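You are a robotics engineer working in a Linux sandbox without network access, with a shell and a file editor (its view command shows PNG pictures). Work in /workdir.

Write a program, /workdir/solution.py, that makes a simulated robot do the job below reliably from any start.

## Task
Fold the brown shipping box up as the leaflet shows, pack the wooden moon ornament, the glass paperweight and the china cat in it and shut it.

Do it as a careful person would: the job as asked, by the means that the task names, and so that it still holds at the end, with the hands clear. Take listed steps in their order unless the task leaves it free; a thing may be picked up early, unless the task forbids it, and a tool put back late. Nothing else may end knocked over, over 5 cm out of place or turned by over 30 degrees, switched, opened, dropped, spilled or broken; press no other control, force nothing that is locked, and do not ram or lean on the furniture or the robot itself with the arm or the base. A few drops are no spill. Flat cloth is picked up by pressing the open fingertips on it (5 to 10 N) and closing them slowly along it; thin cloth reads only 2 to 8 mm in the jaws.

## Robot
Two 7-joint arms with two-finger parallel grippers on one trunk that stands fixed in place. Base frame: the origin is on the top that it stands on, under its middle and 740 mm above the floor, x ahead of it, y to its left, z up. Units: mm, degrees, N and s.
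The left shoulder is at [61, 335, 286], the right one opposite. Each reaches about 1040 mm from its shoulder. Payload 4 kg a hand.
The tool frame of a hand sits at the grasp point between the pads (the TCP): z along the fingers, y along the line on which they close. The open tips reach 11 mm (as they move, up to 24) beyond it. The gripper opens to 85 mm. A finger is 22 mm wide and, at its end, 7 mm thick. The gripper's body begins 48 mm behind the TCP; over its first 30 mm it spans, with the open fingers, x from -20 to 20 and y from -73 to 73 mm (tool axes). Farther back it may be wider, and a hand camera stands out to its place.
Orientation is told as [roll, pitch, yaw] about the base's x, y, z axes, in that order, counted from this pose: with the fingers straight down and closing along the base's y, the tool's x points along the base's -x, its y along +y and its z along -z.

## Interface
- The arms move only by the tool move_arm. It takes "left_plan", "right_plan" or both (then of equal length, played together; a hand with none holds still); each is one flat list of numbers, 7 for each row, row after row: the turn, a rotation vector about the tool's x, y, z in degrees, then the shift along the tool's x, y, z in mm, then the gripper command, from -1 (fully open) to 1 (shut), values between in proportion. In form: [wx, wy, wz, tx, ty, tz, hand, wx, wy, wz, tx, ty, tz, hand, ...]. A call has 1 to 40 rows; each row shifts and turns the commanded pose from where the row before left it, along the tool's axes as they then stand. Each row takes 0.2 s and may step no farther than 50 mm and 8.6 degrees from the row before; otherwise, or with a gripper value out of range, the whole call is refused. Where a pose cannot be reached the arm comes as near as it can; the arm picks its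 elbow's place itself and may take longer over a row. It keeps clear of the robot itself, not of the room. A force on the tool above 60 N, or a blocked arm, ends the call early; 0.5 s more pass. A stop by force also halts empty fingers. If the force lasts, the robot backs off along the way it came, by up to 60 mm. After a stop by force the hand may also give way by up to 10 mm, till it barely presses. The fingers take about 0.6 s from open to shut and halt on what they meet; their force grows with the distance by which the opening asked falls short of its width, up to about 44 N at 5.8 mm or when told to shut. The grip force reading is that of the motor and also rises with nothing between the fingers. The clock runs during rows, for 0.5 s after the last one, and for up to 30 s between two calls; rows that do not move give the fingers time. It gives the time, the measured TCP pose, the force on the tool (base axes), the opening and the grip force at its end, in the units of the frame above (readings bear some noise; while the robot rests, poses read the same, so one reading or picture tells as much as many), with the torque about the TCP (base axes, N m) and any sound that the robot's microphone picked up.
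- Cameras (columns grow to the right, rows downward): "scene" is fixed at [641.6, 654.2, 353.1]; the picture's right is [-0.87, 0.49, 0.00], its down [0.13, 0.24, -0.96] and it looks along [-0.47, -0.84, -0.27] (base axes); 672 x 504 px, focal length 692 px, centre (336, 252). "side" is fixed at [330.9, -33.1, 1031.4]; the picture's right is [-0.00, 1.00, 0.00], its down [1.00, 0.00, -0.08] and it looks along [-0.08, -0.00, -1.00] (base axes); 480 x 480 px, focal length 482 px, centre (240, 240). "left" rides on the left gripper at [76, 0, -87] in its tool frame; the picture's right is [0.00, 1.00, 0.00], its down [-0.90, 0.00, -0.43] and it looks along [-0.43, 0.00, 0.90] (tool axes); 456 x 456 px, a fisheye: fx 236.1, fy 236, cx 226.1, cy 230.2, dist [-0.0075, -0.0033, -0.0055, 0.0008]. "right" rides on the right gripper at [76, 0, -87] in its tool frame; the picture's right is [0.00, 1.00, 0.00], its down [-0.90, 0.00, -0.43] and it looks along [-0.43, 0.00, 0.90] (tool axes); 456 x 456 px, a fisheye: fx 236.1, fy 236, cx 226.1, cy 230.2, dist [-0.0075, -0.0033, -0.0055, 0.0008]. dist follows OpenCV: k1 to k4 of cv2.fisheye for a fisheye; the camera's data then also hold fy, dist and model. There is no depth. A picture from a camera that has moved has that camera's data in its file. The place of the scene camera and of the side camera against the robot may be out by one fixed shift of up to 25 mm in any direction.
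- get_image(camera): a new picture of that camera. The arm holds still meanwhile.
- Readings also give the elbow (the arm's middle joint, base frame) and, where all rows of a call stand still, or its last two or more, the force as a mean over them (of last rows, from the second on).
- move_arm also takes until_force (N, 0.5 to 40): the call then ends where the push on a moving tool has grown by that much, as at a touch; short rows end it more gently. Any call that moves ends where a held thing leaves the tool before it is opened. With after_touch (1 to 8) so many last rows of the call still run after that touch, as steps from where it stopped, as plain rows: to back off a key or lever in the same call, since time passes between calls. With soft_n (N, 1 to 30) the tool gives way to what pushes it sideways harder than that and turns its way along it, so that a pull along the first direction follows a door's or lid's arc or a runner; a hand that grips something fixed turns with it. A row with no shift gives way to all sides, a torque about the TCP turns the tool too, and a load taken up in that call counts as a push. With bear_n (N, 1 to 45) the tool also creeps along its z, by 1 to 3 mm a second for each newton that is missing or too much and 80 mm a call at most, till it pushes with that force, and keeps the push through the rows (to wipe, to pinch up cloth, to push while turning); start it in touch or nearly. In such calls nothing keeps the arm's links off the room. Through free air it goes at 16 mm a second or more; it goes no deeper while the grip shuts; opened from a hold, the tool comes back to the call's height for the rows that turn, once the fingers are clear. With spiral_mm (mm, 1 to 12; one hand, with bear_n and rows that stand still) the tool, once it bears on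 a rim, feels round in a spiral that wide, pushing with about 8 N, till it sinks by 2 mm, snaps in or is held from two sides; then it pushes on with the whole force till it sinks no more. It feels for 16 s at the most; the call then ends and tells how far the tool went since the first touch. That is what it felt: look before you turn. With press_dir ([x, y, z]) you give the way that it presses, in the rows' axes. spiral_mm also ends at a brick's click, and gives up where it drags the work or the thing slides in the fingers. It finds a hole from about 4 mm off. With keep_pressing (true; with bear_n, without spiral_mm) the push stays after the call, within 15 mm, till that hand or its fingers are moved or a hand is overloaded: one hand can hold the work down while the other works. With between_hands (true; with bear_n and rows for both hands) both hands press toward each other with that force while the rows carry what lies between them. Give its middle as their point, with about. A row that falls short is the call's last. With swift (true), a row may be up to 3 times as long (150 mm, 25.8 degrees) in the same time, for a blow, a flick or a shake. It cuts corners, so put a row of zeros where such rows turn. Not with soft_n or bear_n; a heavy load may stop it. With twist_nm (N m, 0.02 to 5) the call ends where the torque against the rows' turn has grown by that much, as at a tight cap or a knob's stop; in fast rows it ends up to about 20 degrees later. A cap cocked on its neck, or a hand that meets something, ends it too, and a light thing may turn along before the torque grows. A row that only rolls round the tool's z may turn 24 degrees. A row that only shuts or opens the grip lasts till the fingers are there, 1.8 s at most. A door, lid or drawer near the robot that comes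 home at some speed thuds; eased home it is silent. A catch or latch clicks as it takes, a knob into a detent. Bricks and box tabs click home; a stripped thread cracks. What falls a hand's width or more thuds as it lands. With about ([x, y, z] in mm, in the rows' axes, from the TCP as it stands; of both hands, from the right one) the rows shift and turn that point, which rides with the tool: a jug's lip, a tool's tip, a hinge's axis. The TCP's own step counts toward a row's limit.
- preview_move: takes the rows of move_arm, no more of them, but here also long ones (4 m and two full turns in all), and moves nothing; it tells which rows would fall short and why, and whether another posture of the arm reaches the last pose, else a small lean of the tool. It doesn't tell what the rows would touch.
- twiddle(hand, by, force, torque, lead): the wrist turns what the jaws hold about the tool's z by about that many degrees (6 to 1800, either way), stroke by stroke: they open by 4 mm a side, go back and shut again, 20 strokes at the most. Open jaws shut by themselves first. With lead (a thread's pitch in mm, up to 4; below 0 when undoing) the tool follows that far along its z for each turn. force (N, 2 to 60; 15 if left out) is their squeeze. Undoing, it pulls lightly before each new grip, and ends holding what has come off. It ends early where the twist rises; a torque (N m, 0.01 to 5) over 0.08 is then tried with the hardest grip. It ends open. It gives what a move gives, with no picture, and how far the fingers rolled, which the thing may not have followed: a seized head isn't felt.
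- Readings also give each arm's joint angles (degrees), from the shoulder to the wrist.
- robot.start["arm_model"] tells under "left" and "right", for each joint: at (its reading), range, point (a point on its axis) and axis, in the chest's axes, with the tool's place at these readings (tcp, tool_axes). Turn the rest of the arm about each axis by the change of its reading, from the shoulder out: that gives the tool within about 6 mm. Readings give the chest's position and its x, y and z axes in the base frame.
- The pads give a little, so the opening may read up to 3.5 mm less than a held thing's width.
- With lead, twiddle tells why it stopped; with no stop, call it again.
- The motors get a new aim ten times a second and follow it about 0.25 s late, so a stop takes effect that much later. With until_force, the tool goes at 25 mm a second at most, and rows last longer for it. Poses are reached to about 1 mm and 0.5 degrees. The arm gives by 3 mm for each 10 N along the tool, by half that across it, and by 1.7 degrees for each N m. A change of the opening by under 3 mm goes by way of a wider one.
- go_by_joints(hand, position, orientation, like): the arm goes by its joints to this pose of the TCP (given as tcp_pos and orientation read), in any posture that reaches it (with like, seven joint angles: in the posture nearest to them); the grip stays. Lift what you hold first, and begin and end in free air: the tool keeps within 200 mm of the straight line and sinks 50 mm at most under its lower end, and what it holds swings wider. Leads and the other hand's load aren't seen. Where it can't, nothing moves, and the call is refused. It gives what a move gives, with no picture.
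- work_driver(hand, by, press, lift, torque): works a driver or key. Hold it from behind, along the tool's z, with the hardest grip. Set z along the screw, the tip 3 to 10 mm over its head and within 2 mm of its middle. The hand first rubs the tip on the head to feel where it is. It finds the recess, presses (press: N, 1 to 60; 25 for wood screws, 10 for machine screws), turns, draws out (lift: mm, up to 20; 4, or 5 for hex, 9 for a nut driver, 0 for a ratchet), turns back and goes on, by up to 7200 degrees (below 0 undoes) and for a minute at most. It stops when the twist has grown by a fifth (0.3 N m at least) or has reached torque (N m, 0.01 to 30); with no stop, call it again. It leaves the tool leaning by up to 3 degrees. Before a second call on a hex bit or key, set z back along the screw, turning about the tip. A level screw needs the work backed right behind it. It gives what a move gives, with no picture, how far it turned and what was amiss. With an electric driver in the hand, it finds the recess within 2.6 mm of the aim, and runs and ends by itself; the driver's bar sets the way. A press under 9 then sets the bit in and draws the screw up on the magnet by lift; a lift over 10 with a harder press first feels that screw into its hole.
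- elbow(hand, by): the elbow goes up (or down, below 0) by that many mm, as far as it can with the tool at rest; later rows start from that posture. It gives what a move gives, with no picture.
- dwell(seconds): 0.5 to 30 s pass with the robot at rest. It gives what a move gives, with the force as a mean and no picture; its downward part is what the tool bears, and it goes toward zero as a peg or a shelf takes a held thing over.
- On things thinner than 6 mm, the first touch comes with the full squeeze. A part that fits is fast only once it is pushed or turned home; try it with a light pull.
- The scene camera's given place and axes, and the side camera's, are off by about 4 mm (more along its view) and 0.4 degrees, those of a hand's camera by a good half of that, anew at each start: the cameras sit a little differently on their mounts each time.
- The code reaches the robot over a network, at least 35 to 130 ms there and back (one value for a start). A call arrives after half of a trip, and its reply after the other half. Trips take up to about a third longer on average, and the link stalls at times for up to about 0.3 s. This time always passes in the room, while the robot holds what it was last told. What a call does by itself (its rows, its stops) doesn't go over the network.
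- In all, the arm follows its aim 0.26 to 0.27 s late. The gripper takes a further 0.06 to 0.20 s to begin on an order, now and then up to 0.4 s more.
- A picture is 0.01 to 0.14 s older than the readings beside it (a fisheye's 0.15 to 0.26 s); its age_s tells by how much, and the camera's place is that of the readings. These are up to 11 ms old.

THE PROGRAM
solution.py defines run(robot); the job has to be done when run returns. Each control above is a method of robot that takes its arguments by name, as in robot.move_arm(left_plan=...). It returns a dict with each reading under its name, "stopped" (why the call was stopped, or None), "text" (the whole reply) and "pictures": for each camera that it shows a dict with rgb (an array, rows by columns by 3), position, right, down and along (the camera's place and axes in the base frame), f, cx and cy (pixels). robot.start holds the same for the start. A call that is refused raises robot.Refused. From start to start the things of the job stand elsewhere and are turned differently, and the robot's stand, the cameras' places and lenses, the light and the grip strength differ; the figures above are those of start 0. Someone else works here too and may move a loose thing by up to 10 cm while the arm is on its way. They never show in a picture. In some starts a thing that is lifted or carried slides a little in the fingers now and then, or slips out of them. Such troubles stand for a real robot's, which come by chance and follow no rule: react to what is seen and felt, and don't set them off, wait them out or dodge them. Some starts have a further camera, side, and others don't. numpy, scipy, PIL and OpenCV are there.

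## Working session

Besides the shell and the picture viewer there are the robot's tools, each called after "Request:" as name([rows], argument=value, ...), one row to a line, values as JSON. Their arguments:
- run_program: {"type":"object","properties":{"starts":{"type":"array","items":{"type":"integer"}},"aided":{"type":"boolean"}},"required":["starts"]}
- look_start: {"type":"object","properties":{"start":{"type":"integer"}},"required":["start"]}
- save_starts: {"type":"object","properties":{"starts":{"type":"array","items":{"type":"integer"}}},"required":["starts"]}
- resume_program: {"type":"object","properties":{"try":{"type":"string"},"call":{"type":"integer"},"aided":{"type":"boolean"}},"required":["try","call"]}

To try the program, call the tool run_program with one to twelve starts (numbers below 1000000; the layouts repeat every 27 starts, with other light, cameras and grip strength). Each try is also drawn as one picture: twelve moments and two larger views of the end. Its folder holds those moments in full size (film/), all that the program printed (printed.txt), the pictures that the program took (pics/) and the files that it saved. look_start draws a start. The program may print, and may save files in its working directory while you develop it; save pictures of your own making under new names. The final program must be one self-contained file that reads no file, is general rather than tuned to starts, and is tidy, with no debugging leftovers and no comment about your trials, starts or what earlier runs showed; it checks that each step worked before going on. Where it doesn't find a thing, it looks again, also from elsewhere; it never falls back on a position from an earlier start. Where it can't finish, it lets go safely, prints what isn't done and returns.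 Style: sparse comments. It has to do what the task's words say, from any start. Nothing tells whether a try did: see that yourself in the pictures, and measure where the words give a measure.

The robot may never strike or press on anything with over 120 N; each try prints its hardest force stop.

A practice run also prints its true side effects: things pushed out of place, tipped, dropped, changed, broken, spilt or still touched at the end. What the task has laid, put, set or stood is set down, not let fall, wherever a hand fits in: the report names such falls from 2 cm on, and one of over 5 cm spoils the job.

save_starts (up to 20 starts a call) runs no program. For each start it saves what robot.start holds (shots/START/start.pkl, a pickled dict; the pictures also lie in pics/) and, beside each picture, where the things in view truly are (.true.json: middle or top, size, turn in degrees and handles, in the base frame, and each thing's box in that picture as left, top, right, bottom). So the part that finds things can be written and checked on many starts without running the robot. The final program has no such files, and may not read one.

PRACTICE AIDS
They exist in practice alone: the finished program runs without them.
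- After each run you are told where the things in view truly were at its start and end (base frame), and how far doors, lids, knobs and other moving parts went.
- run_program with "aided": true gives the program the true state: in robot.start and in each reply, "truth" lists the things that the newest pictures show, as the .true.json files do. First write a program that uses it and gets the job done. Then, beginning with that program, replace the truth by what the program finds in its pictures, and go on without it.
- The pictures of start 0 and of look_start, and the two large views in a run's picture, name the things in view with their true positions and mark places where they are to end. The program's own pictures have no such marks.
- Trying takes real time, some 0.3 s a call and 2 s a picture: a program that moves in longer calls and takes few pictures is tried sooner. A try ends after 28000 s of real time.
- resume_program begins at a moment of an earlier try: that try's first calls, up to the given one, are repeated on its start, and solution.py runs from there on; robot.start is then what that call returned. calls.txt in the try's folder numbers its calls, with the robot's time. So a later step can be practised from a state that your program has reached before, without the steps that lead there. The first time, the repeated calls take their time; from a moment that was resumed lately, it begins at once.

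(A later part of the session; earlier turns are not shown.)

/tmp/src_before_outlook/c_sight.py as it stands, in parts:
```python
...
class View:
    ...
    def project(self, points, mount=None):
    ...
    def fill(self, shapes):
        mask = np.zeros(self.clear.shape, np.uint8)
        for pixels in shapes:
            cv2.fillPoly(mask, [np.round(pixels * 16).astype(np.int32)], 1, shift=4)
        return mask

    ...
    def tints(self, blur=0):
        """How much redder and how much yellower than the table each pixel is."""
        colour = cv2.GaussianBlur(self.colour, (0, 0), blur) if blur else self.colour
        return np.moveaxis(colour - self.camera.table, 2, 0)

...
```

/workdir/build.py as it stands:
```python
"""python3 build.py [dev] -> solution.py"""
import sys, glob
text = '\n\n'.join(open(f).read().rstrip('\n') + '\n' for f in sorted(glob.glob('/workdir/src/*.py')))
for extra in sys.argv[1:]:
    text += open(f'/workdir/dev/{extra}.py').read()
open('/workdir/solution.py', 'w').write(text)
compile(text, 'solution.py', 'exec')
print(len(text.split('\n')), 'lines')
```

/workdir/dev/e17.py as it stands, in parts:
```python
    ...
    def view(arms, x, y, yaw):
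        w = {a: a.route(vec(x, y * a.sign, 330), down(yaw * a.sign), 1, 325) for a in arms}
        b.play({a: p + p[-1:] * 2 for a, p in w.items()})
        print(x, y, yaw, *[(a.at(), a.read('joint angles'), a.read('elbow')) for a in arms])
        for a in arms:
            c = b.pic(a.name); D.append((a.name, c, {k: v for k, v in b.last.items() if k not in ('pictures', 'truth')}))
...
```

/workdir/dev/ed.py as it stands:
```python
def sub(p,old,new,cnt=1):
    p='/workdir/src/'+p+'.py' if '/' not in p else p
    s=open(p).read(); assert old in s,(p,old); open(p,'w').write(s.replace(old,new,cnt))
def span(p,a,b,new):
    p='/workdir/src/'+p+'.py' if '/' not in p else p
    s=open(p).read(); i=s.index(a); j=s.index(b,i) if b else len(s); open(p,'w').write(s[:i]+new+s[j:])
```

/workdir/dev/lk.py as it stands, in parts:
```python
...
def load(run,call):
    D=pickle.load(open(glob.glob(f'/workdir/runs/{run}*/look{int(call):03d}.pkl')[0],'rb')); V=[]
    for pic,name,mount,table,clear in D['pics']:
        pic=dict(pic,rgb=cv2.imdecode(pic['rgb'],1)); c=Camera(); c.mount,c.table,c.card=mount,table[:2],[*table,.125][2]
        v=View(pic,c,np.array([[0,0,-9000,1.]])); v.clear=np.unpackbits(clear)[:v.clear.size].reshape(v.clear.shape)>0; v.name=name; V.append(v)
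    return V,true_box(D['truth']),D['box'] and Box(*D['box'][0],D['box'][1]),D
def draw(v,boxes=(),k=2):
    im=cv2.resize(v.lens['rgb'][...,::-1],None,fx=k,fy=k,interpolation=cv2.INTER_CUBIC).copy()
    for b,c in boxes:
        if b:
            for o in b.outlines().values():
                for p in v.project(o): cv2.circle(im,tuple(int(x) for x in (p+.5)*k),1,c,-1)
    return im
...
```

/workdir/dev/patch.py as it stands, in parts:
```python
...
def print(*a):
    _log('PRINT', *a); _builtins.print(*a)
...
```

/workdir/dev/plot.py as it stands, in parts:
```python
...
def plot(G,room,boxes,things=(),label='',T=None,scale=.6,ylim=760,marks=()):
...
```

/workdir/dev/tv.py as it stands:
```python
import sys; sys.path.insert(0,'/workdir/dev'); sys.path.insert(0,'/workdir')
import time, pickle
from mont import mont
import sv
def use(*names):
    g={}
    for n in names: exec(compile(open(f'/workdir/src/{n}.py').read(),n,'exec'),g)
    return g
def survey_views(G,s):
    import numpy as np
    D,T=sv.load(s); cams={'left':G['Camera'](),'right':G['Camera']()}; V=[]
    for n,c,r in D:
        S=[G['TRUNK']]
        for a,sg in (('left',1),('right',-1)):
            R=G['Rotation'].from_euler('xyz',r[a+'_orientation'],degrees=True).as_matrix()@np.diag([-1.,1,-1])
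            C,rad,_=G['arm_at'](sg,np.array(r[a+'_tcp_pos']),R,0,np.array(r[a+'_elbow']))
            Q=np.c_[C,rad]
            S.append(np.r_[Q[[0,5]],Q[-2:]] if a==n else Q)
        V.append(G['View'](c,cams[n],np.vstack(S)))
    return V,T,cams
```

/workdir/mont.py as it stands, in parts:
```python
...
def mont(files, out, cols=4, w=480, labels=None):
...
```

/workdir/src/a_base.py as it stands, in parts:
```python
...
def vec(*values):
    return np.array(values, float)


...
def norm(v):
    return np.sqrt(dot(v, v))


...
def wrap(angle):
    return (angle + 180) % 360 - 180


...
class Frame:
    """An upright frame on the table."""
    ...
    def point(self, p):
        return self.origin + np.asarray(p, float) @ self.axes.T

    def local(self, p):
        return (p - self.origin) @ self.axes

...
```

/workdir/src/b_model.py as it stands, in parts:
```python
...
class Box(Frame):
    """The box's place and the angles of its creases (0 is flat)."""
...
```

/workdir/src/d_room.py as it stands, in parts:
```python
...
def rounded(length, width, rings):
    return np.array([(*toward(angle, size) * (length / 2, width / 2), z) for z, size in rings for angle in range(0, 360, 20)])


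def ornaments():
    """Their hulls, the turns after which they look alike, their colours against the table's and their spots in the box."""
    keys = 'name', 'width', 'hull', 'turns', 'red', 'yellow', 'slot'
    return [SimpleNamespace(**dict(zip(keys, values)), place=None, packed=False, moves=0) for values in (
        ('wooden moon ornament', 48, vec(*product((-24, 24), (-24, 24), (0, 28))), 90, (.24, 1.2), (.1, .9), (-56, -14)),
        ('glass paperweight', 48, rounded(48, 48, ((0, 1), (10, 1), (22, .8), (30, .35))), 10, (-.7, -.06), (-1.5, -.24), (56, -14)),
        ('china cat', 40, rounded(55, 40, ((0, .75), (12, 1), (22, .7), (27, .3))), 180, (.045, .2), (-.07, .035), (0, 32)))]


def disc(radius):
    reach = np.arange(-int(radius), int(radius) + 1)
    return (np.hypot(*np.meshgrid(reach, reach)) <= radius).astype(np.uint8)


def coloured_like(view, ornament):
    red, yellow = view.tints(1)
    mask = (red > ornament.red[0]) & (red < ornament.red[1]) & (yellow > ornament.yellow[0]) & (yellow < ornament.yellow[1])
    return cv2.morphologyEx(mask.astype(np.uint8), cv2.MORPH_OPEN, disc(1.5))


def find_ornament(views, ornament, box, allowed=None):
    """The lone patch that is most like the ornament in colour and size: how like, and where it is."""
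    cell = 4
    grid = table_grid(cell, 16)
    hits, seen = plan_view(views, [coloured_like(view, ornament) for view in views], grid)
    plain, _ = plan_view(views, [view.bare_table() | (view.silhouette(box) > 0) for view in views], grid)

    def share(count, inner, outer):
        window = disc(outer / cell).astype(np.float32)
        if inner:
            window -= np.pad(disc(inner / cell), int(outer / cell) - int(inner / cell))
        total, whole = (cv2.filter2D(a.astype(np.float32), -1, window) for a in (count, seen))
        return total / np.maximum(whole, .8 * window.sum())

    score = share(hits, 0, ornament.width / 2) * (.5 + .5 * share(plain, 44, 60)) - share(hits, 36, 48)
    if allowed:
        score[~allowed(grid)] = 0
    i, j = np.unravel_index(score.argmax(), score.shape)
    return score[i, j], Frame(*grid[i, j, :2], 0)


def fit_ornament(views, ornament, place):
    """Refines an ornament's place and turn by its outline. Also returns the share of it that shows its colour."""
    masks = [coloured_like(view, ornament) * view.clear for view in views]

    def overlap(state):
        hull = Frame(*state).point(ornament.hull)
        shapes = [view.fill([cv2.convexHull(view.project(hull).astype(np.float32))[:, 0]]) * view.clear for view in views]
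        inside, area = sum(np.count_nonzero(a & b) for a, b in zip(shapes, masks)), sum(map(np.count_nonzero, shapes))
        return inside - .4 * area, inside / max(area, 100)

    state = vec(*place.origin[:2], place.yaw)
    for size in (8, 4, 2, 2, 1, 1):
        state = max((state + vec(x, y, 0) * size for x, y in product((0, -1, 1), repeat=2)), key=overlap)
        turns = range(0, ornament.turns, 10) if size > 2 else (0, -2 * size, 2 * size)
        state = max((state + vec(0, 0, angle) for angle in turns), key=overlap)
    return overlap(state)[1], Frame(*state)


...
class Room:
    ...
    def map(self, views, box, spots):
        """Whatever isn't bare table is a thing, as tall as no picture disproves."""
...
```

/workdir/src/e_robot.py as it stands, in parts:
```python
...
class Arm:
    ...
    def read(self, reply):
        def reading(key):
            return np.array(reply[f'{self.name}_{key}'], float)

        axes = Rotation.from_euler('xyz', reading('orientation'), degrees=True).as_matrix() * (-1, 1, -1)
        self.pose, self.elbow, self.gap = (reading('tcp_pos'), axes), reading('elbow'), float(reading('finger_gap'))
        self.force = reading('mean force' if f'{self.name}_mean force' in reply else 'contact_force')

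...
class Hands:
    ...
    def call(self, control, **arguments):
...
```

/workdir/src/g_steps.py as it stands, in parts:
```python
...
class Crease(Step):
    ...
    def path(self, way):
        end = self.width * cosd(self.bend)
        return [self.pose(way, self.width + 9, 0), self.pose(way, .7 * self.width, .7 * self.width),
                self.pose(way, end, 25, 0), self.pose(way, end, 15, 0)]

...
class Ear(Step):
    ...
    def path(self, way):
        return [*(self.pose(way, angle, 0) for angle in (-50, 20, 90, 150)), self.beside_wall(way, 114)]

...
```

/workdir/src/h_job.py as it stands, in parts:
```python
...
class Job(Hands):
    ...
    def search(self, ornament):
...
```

```bash
cd /workdir && cat dev/lk.py && grep -h "sight" runs/06[5-9]*/log.txt | grep cat | cut -c1-150 | head -70
```

```text
"""python3 lk.py RUN call call ... : looks with the true (green) and believed (red) box"""
from tv import *
import numpy as np, cv2, glob
G=use('a_base','b_model','c_sight','d_room'); globals().update(G)
B='brown shipping box'
LONG={'side+':'right side','side-':'left side','front ear+':'right front ear','front ear-':'left front ear','back ear+':'right back ear','back ear-':'left back ear','front':'front wall','rim':'wall top','inner':'inner wall','back':'back wall','lid':'lid','flap':'lid flap','wing+':'right lid wing','wing-':'left lid wing'}
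def true_box(T):
    if B not in T: return None
    return Box(*T[B]['centre'][:2],T[B]['yaw'],{k:T.get(B+' '+n,{}).get('now',0) for k,n in LONG.items()})
def load(run,call):
    D=pickle.load(open(glob.glob(f'/workdir/runs/{run}*/look{int(call):03d}.pkl')[0],'rb')); V=[]
    for pic,name,mount,table,clear in D['pics']:
        pic=dict(pic,rgb=cv2.imdecode(pic['rgb'],1)); c=Camera(); c.mount,c.table,c.card=mount,table[:2],[*table,.125][2]
        v=View(pic,c,np.array([[0,0,-9000,1.]])); v.clear=np.unpackbits(clear)[:v.clear.size].reshape(v.clear.shape)>0; v.name=name; V.append(v)
    return V,true_box(D['truth']),D['box'] and Box(*D['box'][0],D['box'][1]),D
def draw(v,boxes=(),k=2):
    im=cv2.resize(v.lens['rgb'][...,::-1],None,fx=k,fy=k,interpolation=cv2.INTER_CUBIC).copy()
    for b,c in boxes:
        if b:
            for o in b.outlines().values():
                for p in v.project(o): cv2.circle(im,tuple(int(x) for x in (p+.5)*k),1,c,-1)
    return im
if __name__=='__main__':
    ims=[];L=[]
    for c in sys.argv[2:]:
        plain=c.endswith('p'); c=c.rstrip('p'); V,t,b,D=load(sys.argv[1],c)
        for v in V: ims.append(draw(v,[] if plain else [(t,(0,255,0)),(b,(0,0,255))])); L.append(f'{c} {v.name}')
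    mont(ims,'/workdir/m1.png',min(len(ims),4) if len(ims)!=6 else 3,600 if len(ims) in(3,6) else 470 if len(ims)>2 else 900,L)
#552 1013s sight name=china cat share=0.79 place=[76 654 118] TRUE [76.0, 652.0, 14.0] -77.0 0
#554 1015s sight name=china cat share=0.66 place=[78 652 120] TRUE [76.0, 652.0, 14.0] -77.0 0
#567 1037s sight name=china cat share=0.55 place=[203 -7 532] TRUE [203.0, -15.0, 17.0] 170.0 0
#448 834s sight name=china cat share=0.84 place=[227 -554 326] TRUE [231.0, -551.0, 14.0] -31.0 0
#451 837s sight name=china cat share=0.91 place=[233 -554 330] TRUE [231.0, -551.0, 14.0] -31.0 0
#453 838s sight name=china cat share=0.88 place=[225 -554 330] TRUE [231.0, -551.0, 14.0] -31.0 0
#467 863s sight name=china cat share=0.69 place=[364 195 181] TRUE [356.0, 196.0, 17.0] 161.0 0
#435 796s sight name=china cat share=0.79 place=[314 632 166] TRUE [314.0, 630.0, 14.0] 141.0 0
#438 798s sight name=china cat share=0.87 place=[313 631 158] TRUE [314.0, 630.0, 14.0] 141.0 0
#440 800s sight name=china cat share=0.83 place=[314 631 160] TRUE [314.0, 630.0, 14.0] 141.0 0
#454 824s sight name=china cat share=0.66 place=[272 -61 651] TRUE [271.0, -65.0, 17.0] 93.0 0
#480 849s sight name=china cat share=0.86 place=[322 111 116] TRUE [321.0, 112.0, 14.0] 91.0 0
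#482 851s sight name=china cat share=0.89 place=[322 112 122] TRUE [321.0, 112.0, 14.0] 91.0 0
#495 870s sight name=china cat share=0.72 place=[296 -178 -32] TRUE [296.0, -178.0, 17.0] 142.0 0
#501 909s sight name=china cat share=0.76 place=[76 655 124] TRUE [76.0, 652.0, 14.0] -77.0 0
#503 911s sight name=china cat share=0.74 place=[79 654 294] TRUE [76.0, 652.0, 14.0] -77.0 0
#518 937s sight name=china cat share=0.61 place=[156 -78 487] TRUE [156.0, -86.0, 17.0] 116.0 0
#573 1004s sight name=china cat share=0.76 place=[242 -133 256] TRUE [242.0, -130.0, 14.0] -100.0 0
#576 1007s sight name=china cat share=0.82 place=[241 -133 266] TRUE [242.0, -130.0, 14.0] -100.0 0
#578 1009s sight name=china cat share=0.82 place=[242 -134 440] TRUE [242.0, -130.0, 14.0] -100.0 0
#593 1039s sight name=china cat share=0.42 place=[337 489 -6] TRUE [333.0, 504.0, 14.0] 158.0 0
#435 762s sight name=china cat share=0.74 place=[186 -213 264] TRUE [188.0, -210.0, 14.0] -128.0 0
#437 764s sight name=china cat share=0.62 place=[168 -138 90] TRUE [169.0, -138.0, 14.0] -127.0 0
#441 767s sight name=china cat share=0.78 place=[168 -139 260] TRUE [169.0, -138.0, 14.0] -127.0 0
#445 776s sight name=china cat share=0.89 place=[168 -138 422] TRUE [169.0, -138.0, 14.0] -127.0 0
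#448 779s sight name=china cat share=0.97 place=[168 -140 590] TRUE [169.0, -138.0, 14.0] -127.0 0
#450 781s sight name=china cat share=0.81 place=[167 -141 764] TRUE [169.0, -138.0, 14.0] -127.0 0
#463 803s sight name=china cat share=0.63 place=[267 283 509] TRUE [273.0, 282.0, 17.0] -31.0 0
#264 509s sight name=china cat share=0.70 place=[78 -184 30] TRUE [77.0, -180.0, 14.0] 15.0 0
#268 517s sight name=china cat share=0.62 place=[71 -189 350] TRUE [77.0, -180.0, 14.0] 15.0 0
#271 520s sight name=china cat share=0.73 place=[73 -185 546] TRUE [77.0, -180.0, 14.0] 15.0 0
#274 522s sight name=china cat share=0.74 place=[73 -186 546] TRUE [77.0, -180.0, 14.0] 15.0 0
#276 523s sight name=china cat share=0.68 place=[73 -186 546] TRUE [77.0, -180.0, 14.0] 15.0 0
#289 547s sight name=china cat share=0.64 place=[182 620 -10] TRUE [186.0, 628.0, 14.0] 5.0 0
#482 839s sight name=china cat share=0.75 place=[160 -325 210] TRUE [162.0, -316.0, 14.0] 48.0 0
#485 842s sight name=china cat share=0.71 place=[152 -325 370] TRUE [162.0, -316.0, 14.0] 48.0 0
#488 844s sight name=china cat share=0.70 place=[152 -325 538] TRUE [162.0, -316.0, 14.0] 48.0 0
#490 846s sight name=china cat share=0.80 place=[140 -320 728] TRUE [162.0, -316.0, 14.0] 48.0 0
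#503 867s sight name=china cat share=0.72 place=[156 -324 730] TRUE [162.0, -316.0, 14.0] 48.0 0
#505 869s sight name=china cat share=0.85 place=[138 -323 1054] TRUE [162.0, -316.0, 14.0] 48.0 0
#518 893s sight name=china cat share=0.74 place=[156 -324 1104] TRUE [162.0, -316.0, 14.0] 48.0 0
#521 895s sight name=china cat share=0.73 place=[149 -326 1440] TRUE [162.0, -316.0, 14.0] 48.0 0
#524 897s sight name=china cat share=0.69 place=[148 -326 1440] TRUE [162.0, -316.0, 14.0] 48.0 0
#526 899s sight name=china cat share=0.83 place=[141 -325 1460] TRUE [162.0, -316.0, 14.0] 48.0 0
#541 926s sight name=china cat share=0.75 place=[209 -321 10] TRUE [210.0, -314.0, 14.0] 2.0 0
#544 929s sight name=china cat share=0.74 place=[204 -319 174] TRUE [210.0, -314.0, 14.0] 2.0 0
#547 931s sight name=china cat share=0.71 place=[206 -321 178] TRUE [210.0, -314.0, 14.0] 2.0 0
#549 933s sight name=china cat share=0.64 place=[203 -318 352] TRUE [210.0, -314.0, 14.0] 2.0 0
#562 956s sight name=china cat share=0.74 place=[274 453 331] TRUE [277.0, 455.0, 17.0] -39.0 0
#23 51s sight name=china cat share=0.65 place=[239 -135 110] TRUE [242.0, -130.0, 14.0] -100.0 0
#25 53s sight name=china cat share=0.52 place=[240 -134 260] TRUE [242.0, -130.0, 14.0] -100.0 0
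#41 89s sight name=china cat share=0.53 place=[330 500 150] TRUE [337.0, 508.0, 14.0] -120.0 0
#415 725s sight name=china cat share=0.85 place=[263 497 376] TRUE [261.0, 494.0, 14.0] 14.0 0
#417 727s sight name=china cat share=0.76 place=[263 497 554] TRUE [261.0, 494.0, 14.0] 14.0 0
#430 748s sight name=china cat share=0.62 place=[273 93 919] TRUE [282.0, 91.0, 17.0] 8.0 0
#417 719s sight name=china cat share=0.94 place=[314 629 328] TRUE [314.0, 630.0, 14.0] 141.0 0
#419 721s sight name=china cat share=0.93 place=[314 629 328] TRUE [314.0, 630.0, 14.0] 141.0 0
#435 749s sight name=china cat share=0.75 place=[260 24 334] TRUE [257.0, 24.0, 17.0] 136.0 0
#67 144s sight name=china cat share=0.75 place=[80 -184 384] TRUE [77.0, -180.0, 14.0] 15.0 0
#69 145s sight name=china cat share=0.49 place=[81 -183 14] TRUE [77.0, -180.0, 14.0] 15.0 0
#84 178s sight name=china cat share=0.61 place=[180 622 -25] TRUE [182.0, 630.0, 14.0] -52.0 0
```

```bash
cd /workdir/dev && cat > lo.py <<'EOF'
"""python3 lo.py RUN name call... : crops round an ornament with its colour mask and the model at its true place"""
from lk import *
def crop(v,o,T,est=None,k=4):
    p=v.project(vec(*T['centre']))
    if not (30<p[0]<426 and 30<p[1]<426): return None
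    im=draw(v,k=k)
    for m,c in ((v.clear,(255,0,255)),(coloured_like(v,o)*v.clear,(0,255,255))):
        cv2.drawContours(im,cv2.findContours(cv2.resize(m.astype(np.uint8),None,fx=k,fy=k,interpolation=0),cv2.RETR_LIST,1)[0],-1,c,1)
    for f,c in ((Frame(*T['centre'][:2],T['yaw']),(0,255,0)),(est,(0,0,255))):
        if f is None: continue
        for part in (o.hull if isinstance(o.hull,list) else [o.hull]):
            cv2.polylines(im,[((cv2.convexHull(v.project(f.point(part)).astype(np.float32))[:,0]+.5)*k).astype(np.int32)],True,c,1)
    x,y=(p*k).astype(int); im=np.pad(im,((300,300),(300,300),(0,0))); return im[y+80:y+520,x+80:x+520]
if __name__=='__main__':
    o=[o for o in ornaments() if sys.argv[2] in o.name][0]; ims=[];L=[]
    for c in sys.argv[3:]:
        run,c=c.split(':') if ':' in c else (sys.argv[1],c)
        V,t,b,D=load(run,c); T=D['truth'][o.name]
        for v in V:
            im=crop(v,o,T)
            if im is not None: ims.append(im); L.append(f'{c} {v.name}')
    mont(ims,'/workdir/m1.png',min(len(ims),4),420,L)
EOF
ls ../runs | tail -22 | tr '\n' ' '; python3 lo.py 069_start57 cat 485 490 505 544 549 562 069_start71:417 069_start71:419
```

```text
061_start48 062_start48 063_start48 064_start48 065_start29 065_start43 065_start46 065_start48 066_start29 067_start46 068_start54 068_start56 068_start57 068_start62 068_start70 068_start77 069_start57 069_start62 069_start71 069_start74 069_start75 069_start77 Traceback (most recent call last):
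  File "/workdir/dev/lo.py", line 18, in <module>
    V,t,b,D=load(run,c); T=D['truth'][o.name]
            ~~~~^^^^^^^
  File "/workdir/dev/lk.py", line 11, in load
    D=pickle.load(open(glob.glob(f'/workdir/runs/{run}*/look{int(call):03d}.pkl')[0],'rb')); V=[]
                       ~~~~~~~~~~~~~~~~~~~~~~~~~~~~~~~~~~~~~~~~~~~~~~~~~~~~~~~~~~^^^
IndexError: list index out of range
```

View /workdir/m1.png

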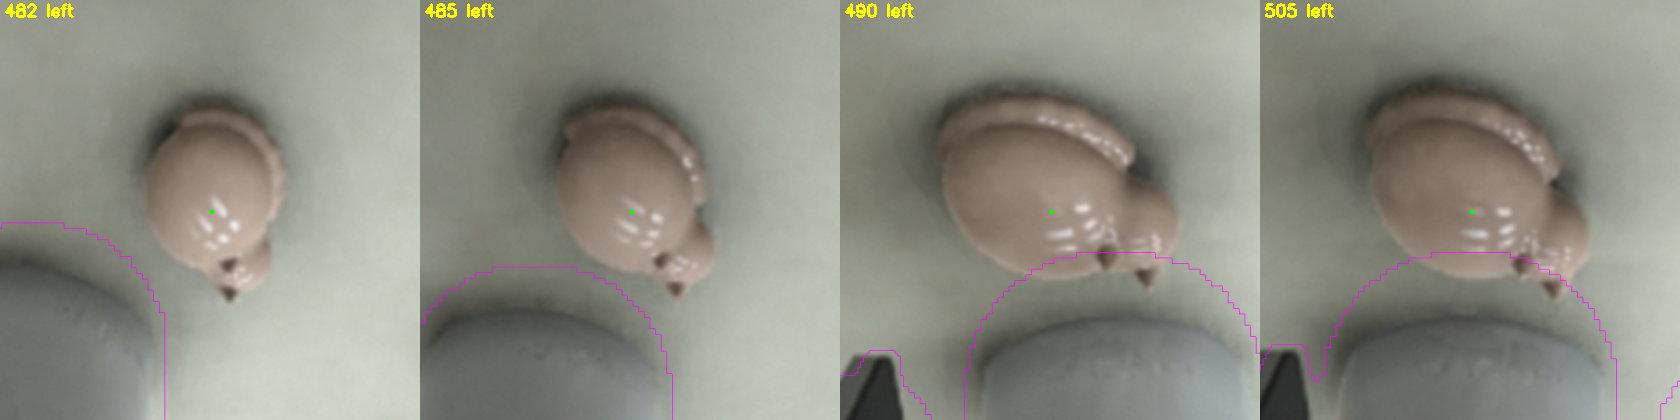

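```bash
cd /workdir/dev && python3 lo.py 069_start57 cat 485 490 505 544 549 562 069_start75:417 069_start75:419 2>&1 | tail -3; grep -l "#417 719s" ../runs/069*/log.txt
```

```text
../runs/069_start75/log.txt
```

View /workdir/m1.png

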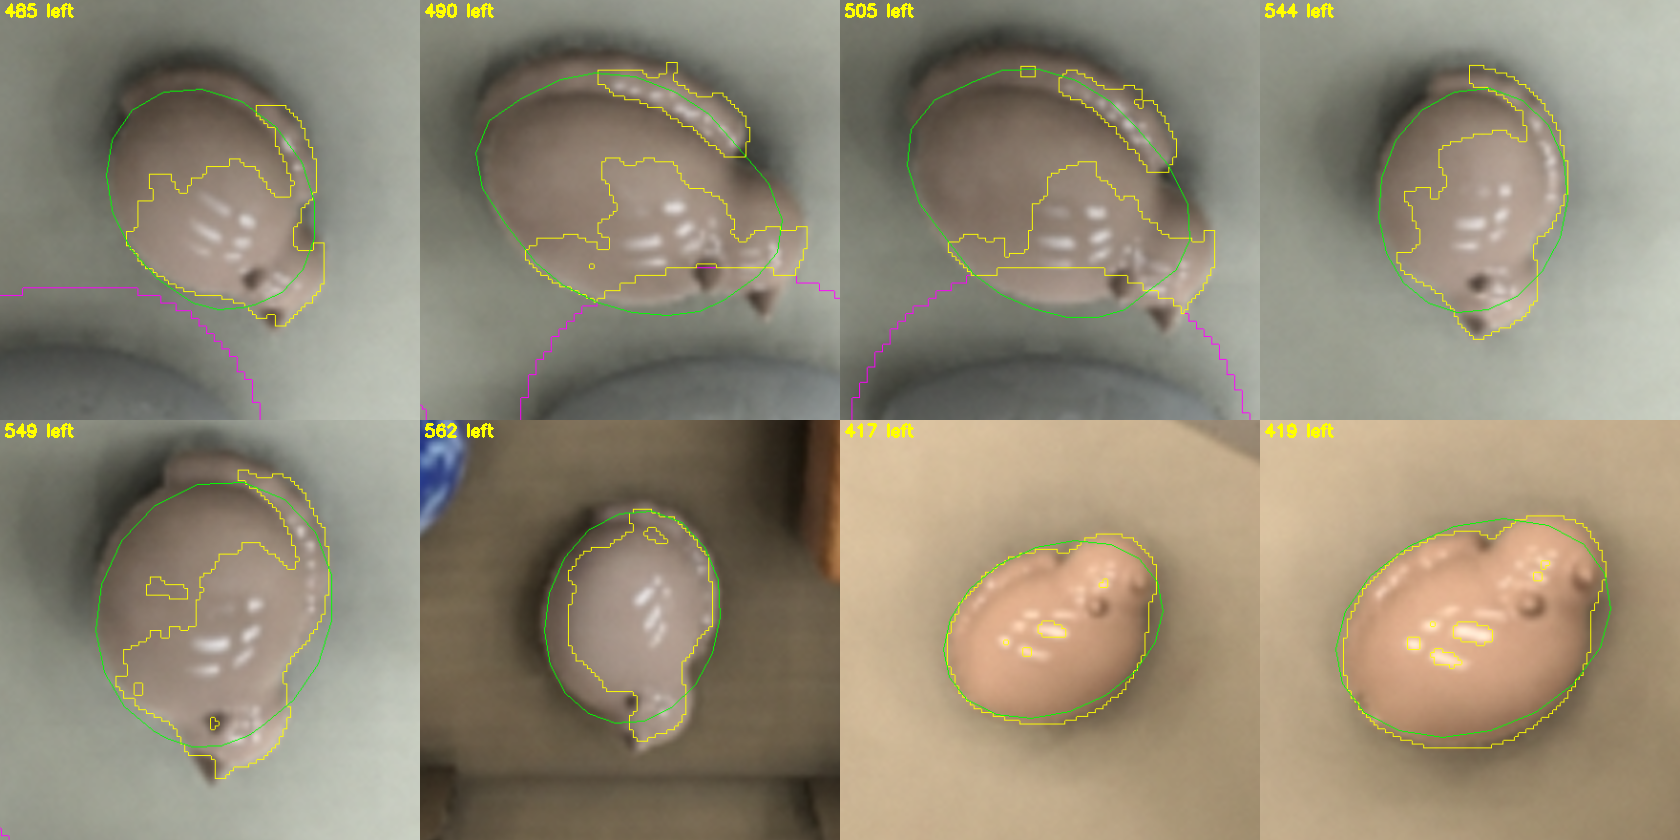

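```bash
cd /workdir/dev && cat > oc.py <<'EOF'
"""colour statistics of the ornaments from logged sightings"""
from lk import *
import re, os
S=[]
for log in sorted(glob.glob('/workdir/runs/0[56][0-9]*/log.txt')):
    run=log.split('/')[-2]; seen=set()
    for l in open(log):
        m=re.match(r'#(\d+) \d+s sight name=(\w+ \w+).* place=(\[.*?\]|None) TRUE \[(.*?)\] (\S+) (\S+)',l)
        if m and os.path.exists(f'/workdir/runs/{run}/look{int(m[1]):03d}.pkl') and float(m[6])==0:
            S.append((run,int(m[1]),m[2],[float(x) for x in m[4].split(',')],float(m[5])))
pickle.dump(S,open('/tmp/sights.pkl','wb')); print(len(S))
import matplotlib; matplotlib.use('Agg'); import matplotlib.pyplot as plt
fig,ax=plt.subplots(1,3,figsize=(18,6.5))
rng=np.random.default_rng(0)
for a,o in zip(ax,ornaments()):
    I,O,C=[],[],[]
    for run,c,name,T,yaw in S:
        if name not in o.name: continue
        V,t,b,D=load(run,c)
        for v in V:
            p=v.project(vec(*T))
            if not (30<p[0]<426 and 30<p[1]<426): continue
            sh=v.fill([cv2.convexHull(v.project(Frame(*T[:2],yaw).point(o.hull)).astype(np.float32))[:,0]])
            tin=np.moveaxis(v.tints(1),0,2)
            inn=tin[(cv2.erode(sh,disc(5))>0)&v.clear]; out=tin[(cv2.dilate(sh,disc(30))>cv2.dilate(sh,disc(9)))&v.clear]
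            if len(inn)>50 and len(out)>50:
                I.append(inn[rng.integers(len(inn),size=60)]); (C if T[2]%1==0 and t and norm(t.local(vec(*T))[:2])<90 else O).append(out[rng.integers(len(out),size=60)])
    for P,c in ((O,'g'),(C,'orange'),(I,'r')):
        P=np.vstack(P); a.plot(P[:,0],P[:,1],'.',ms=1.5,c=c)
    a.add_patch(plt.Rectangle((o.red[0],o.yellow[0]),o.red[1]-o.red[0],o.yellow[1]-o.yellow[0],fill=False)); a.set_title(o.name); a.grid()
ax[2].set_xlim(-.1,.35); ax[2].set_ylim(-.15,.3); ax[0].set_xlim(-.1,.9); ax[0].set_ylim(-.2,.9); ax[1].set_xlim(-.9,.4); ax[1].set_ylim(-1.5,.4)
plt.tight_layout(); plt.savefig('/workdir/m1.png',dpi=90)
EOF
python3 oc.py
```

```text
163Traceback (most recent call last):
  File "/workdir/dev/oc.py", line 12, in <module>
    import matplotlib; matplotlib.use('Agg'); import matplotlib.pyplot as plt
    ^^^^^^^^^^^^^^^^^
ModuleNotFoundError: No module named 'matplotlib'
```

View /workdir/m1.png

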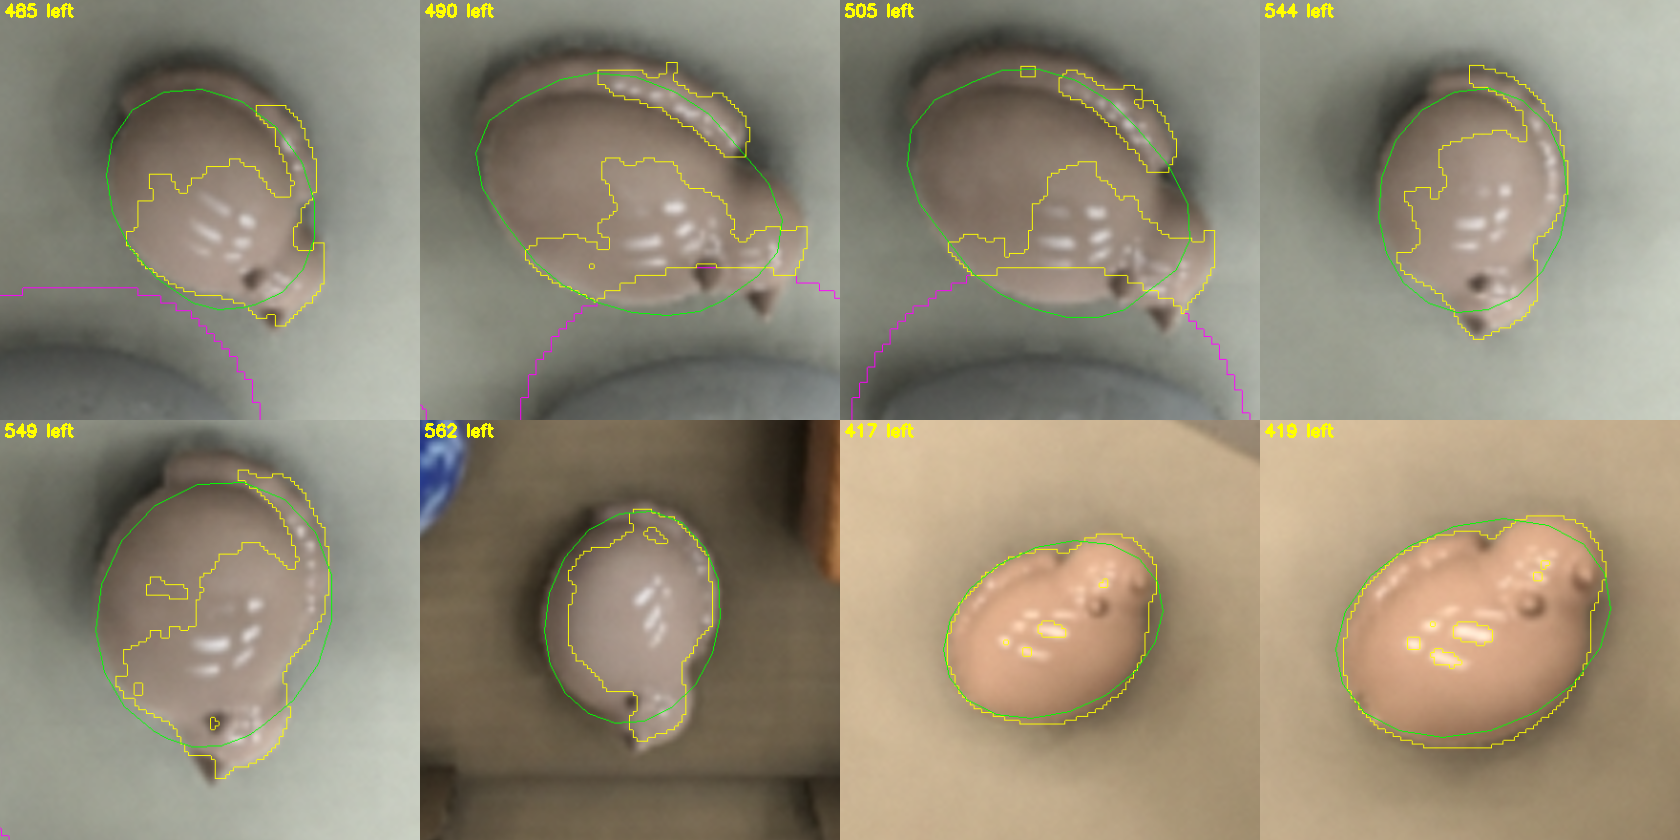

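```bash
cd /workdir/dev && python3 - <<'EOF'
s=open('oc.py').read()
s=s.replace("import matplotlib; matplotlib.use('Agg'); import matplotlib.pyplot as plt\nfig,ax=plt.subplots(1,3,figsize=(18,6.5))\n","ax=[(-.1,.9,-.2,.9),(-.9,.4,-1.5,.4),(-.1,.35,-.15,.3)]; ims=[]\n")
i=s.index("    for P,c in ((O")
s=s[:i]+'''    im=np.full((520,520,3),255,np.uint8); f=lambda p:np.c_[(p[:,0]-a[0])/(a[1]-a[0])*520,520-(p[:,1]-a[2])/(a[3]-a[2])*520].astype(int)
    for P,c in ((O,(0,160,0)),(C,(0,160,255)),(I,(0,0,200))):
        q=np.clip(f(np.vstack(P)),0,519); im[q[:,1],q[:,0]]=c
    q=f(np.c_[o.red,o.yellow]); cv2.rectangle(im,tuple(map(int,q[0])),tuple(map(int,q[1])),(0,0,0),1)
    st=.05 if a[1]<.36 else .2
    for t in np.arange(-2,2,st):
        x,y=f(np.array([[t,t]]))[0]; cv2.putText(im,f'{t:.2f}',(int(x)-12,515),0,.35,(0,0,0)); cv2.putText(im,f'{t:.2f}',(0,int(y)+4),0,.35,(0,0,0))
    ims.append(im)
cv2.imwrite('/workdir/m1.png',np.hstack(ims))
'''
open('oc.py','w').write(s)
EOF
python3 oc.py
```

```text
163
```

View /workdir/m1.png

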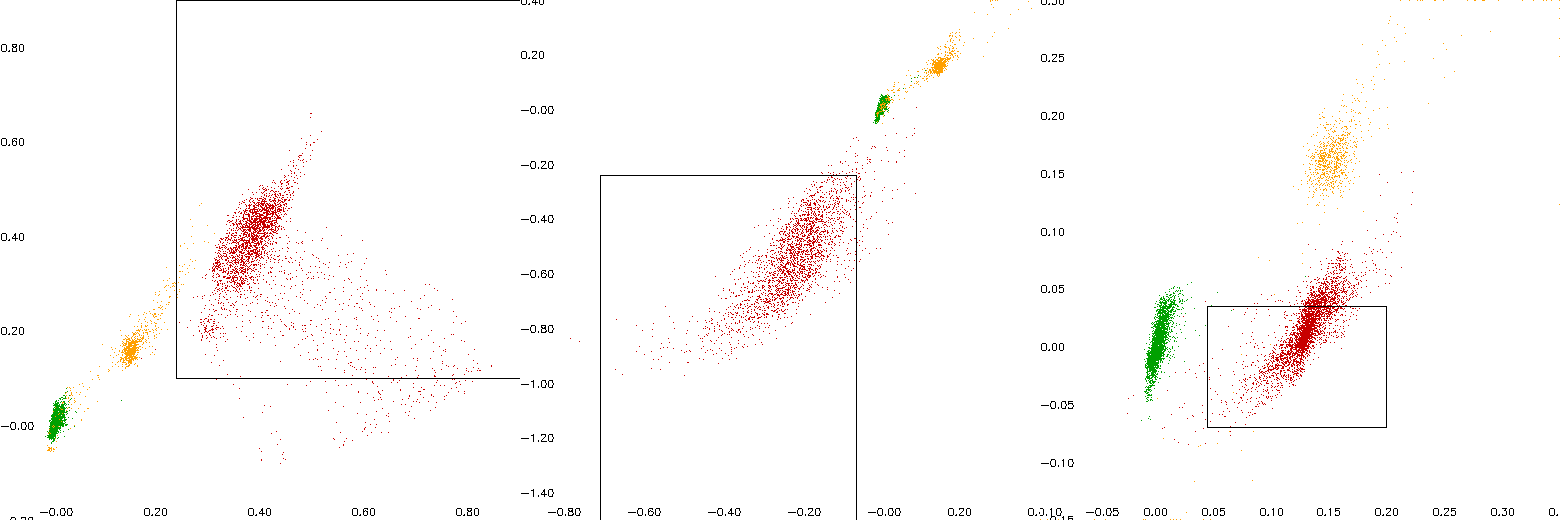

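```bash
cd /workdir/dev && cat > e.py <<'EOF'
from ed import *
span('d_room', "def ornaments():", "def disc(", '''def ornaments():
    """Their hulls, the turns after which they look alike, their spots in the box and their tints against the table's."""
    keys = 'name', 'width', 'hull', 'turns', 'slot', 'tinted'
    return [SimpleNamespace(**dict(zip(keys, values)), place=None, packed=False) for values in (
        ('wooden moon ornament', 48, vec(*product((-24, 24), (-24, 24), (0, 28))), 90, (-56, -14),
         lambda red, yellow: (red > .26) & (red < 1.2) & (yellow > .1) & (yellow < .9)),
        ('glass paperweight', 48, rounded(48, 48, ((0, 1), (10, 1), (22, .8), (30, .35))), 10, (56, -14),
         lambda red, yellow: (red > -.7) & (red < -.02) & (yellow < -.2)),
        ('china cat', 40, rounded(55, 40, ((0, .75), (12, 1), (22, .7), (27, .3))), 180, (0, 32),
         lambda red, yellow: (red > .06) & (red < .24) & (red - yellow > .055) & (yellow > -.08)))]


''')
span('d_room', "    red, yellow = view.tints(1)\n    mask", "def find_ornament", '''    return cv2.morphologyEx(ornament.tinted(*view.tints(1)).astype(np.uint8), cv2.MORPH_OPEN, disc(1.5))


''')
sub('d_room', "return overlap(state)[1], Frame(*state)", "return overlap(state)[1], Frame(*state[:2], state[2] % ornament.turns)")
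EOF
python3 e.py; cat > oe.py <<'EOF'
from lk import *
S=pickle.load(open('/tmp/sights.pkl','rb')); rng=np.random.default_rng(0)
for o in ornaments():
    if len(sys.argv)>1 and sys.argv[1] not in o.name: continue
    E=[]
    for run,c,name,T,yaw in S:
        if name not in o.name: continue
        V,t,b,D=load(run,c)
        if not any(((p:=v.project(vec(*T)))>30).all() and (p<426).all() for v in V): continue
        sh,f=fit_ornament(V,o,Frame(*(T[:2]+rng.normal(size=2)*5),0))
        e=Frame(*T[:2],yaw).local(f.origin)[:2]; dy=wrap((f.yaw-yaw)*360/o.turns)*o.turns/360
        E.append((*e,dy,sh))
        if norm(e)>5 or (abs(dy)>14 and o.turns>10) or sh<.6: print(' ',run,c,np.round(E[-1],2))
    E=np.array(E); print(o.name,len(E),'mean',E.mean(0).round(2),'std',E.std(0).round(2))
EOF
python3 oe.py
```

```text
wooden moon ornament 54 mean [-0.5   0.02 -0.2   0.87] std [1.85 1.28 2.32 0.05]
  050_start40 429 [-5.48  2.82  0.    0.74]
  065_start48 432 [-3.56 -6.7   4.    0.82]
  068_start54 477 [ 6.2  -0.75  0.    0.86]
  068_start56 497 [ 0.46 -8.52 -3.    0.76]
  068_start62 619 [-5.21  0.15 -4.    0.9 ]
  068_start70 431 [ 0.91 -6.52 -1.    0.86]
  069_start57 477 [ 5.24 -8.62  0.    0.71]
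  069_start75 413 [-3.81 -4.29 -1.    0.83]
glass paperweight 45 mean [-0.37 -2.12 -0.31  0.91] std [2.32 2.46 2.61 0.06]
  065_start29 552 [-1.57  0.39 23.    0.89]
  065_start29 554 [-1.54  0.17 23.    0.9 ]
  065_start29 567 [-0.13 -2.96 22.    0.9 ]
  065_start48 435 [-0.31 -0.67 17.    0.87]
  065_start48 438 [ 0.88 -0.47 15.    0.86]
  065_start48 440 [ 0.43 -0.15 19.    0.9 ]
  068_start54 480 [-2.78 -0.96 17.    0.94]
  068_start54 482 [-2.03 -0.6  19.    0.97]
  068_start54 495 [ 0.78 -0.19 22.    0.97]
  068_start56 501 [-1.9   0.46 17.    0.88]
  068_start56 503 [-1.88  1.17 19.    0.91]
  068_start70 435 [-2.23 -1.63 18.    0.93]
  068_start70 437 [-3.34 -2.04 19.    0.89]
  068_start77 289 [ 0.53 -2.85 15.    0.9 ]
  069_start77 67 [-0.45 -0.69 21.    0.87]
  069_start77 69 [-0.62 -0.34 21.    0.88]
  069_start77 84 [-0.3  -1.31 22.    0.86]
china cat 64 mean [ 0.9  -0.8   7.31  0.93] std [1.7  1.3  9.29 0.03]
```

```bash
cd /workdir/dev && cat > of.py <<'EOF'
from lk import *
import re,os
for d in sorted(glob.glob('/workdir/runs/06[5-9]*')):
    run=d.split('/')[-1]; log=open(d+'/log.txt').read(); m=re.search(r'#(\d+) \d+s survey',log)
    if not m: continue
    calls=[c for c in sorted(int(f[-7:-4]) for f in glob.glob(d+'/look*.pkl')) if c<=int(m[1])]
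    nxt=min(c for c in sorted(int(f[-7:-4]) for f in glob.glob(d+'/look*.pkl')) if c>int(m[1]))
    W,t,b,D=load(run,nxt); cams={v.name:v.camera for v in W}; V=[]
    for c in calls:
        for v in load(run,c)[0]:
            v.camera=cams.get(v.name,v.camera); V.append(v)
    b=Box(*pickle.load(open(d+'/room.pkl','rb'))['box']) if os.path.exists(d+'/room.pkl') else b
    out=[]
    for o in ornaments():
        s,p=find_ornament(V,o,b,lambda points:np.abs((b.local(points)[..., :2] - (0, 65)) / (130, 230)).max(-1) > 1)
        s2,_=find_ornament(V,o,b,lambda points:norm(points-p.origin)>70)
        sh,p=fit_ornament(V,o,p); T=D['truth'].get(o.name)
        out.append(f"{s:.2f}/{s2:.2f} sh{sh:.2f} e{norm(p.origin[:2]-T['centre'][:2]) if T else -1:.0f}")
    print(run,*out,sep=' | ')
EOF
python3 of.py
```

```text
065_start29 | 0.82/0.31 sh0.73 e1 | 0.86/0.37 sh0.84 e4 | 0.81/0.30 sh0.82 e2
065_start43 | 0.88/0.23 sh0.76 e2 | 0.86/0.37 sh0.85 e4 | 0.88/0.28 sh0.87 e1
065_start46 | 0.74/0.24 sh0.70 e1 | 0.81/0.34 sh0.82 e5 | 0.92/0.20 sh0.86 e2
065_start48 | 0.77/0.22 sh0.66 e3 | 0.89/0.40 sh0.83 e2 | 0.73/0.33 sh0.64 e1Traceback (most recent call last):
  File "/workdir/dev/of.py", line 4, in <module>
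    run=d.split('/')[-1]; log=open(d+'/log.txt').read(); m=re.search(r'#(\d+) \d+s survey',log)
                              ~~~~^^^^^^^^^^^^^^
FileNotFoundError: [Errno 2] No such file or directory: '/workdir/runs/066_start29/log.txt'
```

```bash
cd /workdir/dev && sed -i "s#glob.glob('/workdir/runs/06\[5-9\]\*')#glob.glob('/workdir/runs/06[89]*')#" of.py && python3 of.py; cd .. && python3 build.py patch
```

```text
068_start54 | 0.85/0.33 sh0.76 e3 | 0.91/0.42 sh0.88 e1 | 0.91/0.39 sh0.91 e2
068_start56 | 0.76/0.27 sh0.65 e2 | 0.86/0.33 sh0.83 e4 | 0.78/0.33 sh0.68 e0
068_start57 | 0.71/0.22 sh0.67 e3 | 0.82/0.31 sh0.86 e2 | 0.85/0.33 sh0.91 e0
068_start62 | 0.80/0.27 sh0.68 e1 | 0.82/0.33 sh0.82 e4 | 0.72/0.30 sh0.81 e0
068_start70 | 0.86/0.23 sh0.77 e2 | 0.83/0.37 sh0.87 e4 | 0.88/0.32 sh0.87 e1
068_start77 | 0.85/0.29 sh0.69 e4 | 0.86/0.34 sh0.85 e1 | 0.76/0.26 sh0.82 e2
069_start57 | 0.70/0.23 sh0.67 e4 | 0.83/0.33 sh0.86 e2 | 0.83/0.33 sh0.90 e0
069_start62 | 0.67/0.37 sh0.75 e1 | 0.62/0.15 sh0.68 e4 | 0.36/0.26 sh0.40 e2
069_start71 | 0.84/0.22 sh0.71 e1 | 0.87/0.48 sh0.82 e2 | 0.89/0.29 sh0.88 e0
069_start74 | 0.76/0.23 sh0.78 e5 | 0.92/0.35 sh0.85 e3 | 0.87/0.27 sh0.95 e1
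069_start75 | 0.73/0.24 sh0.70 e3 | 0.80/0.31 sh0.82 e1 | 0.72/0.25 sh0.84 e2
069_start77 | 0.68/0.33 sh0.76 e2 | 0.62/0.14 sh0.74 e1 | 0.42/0.11 sh0.44 e3
2333 lines
```

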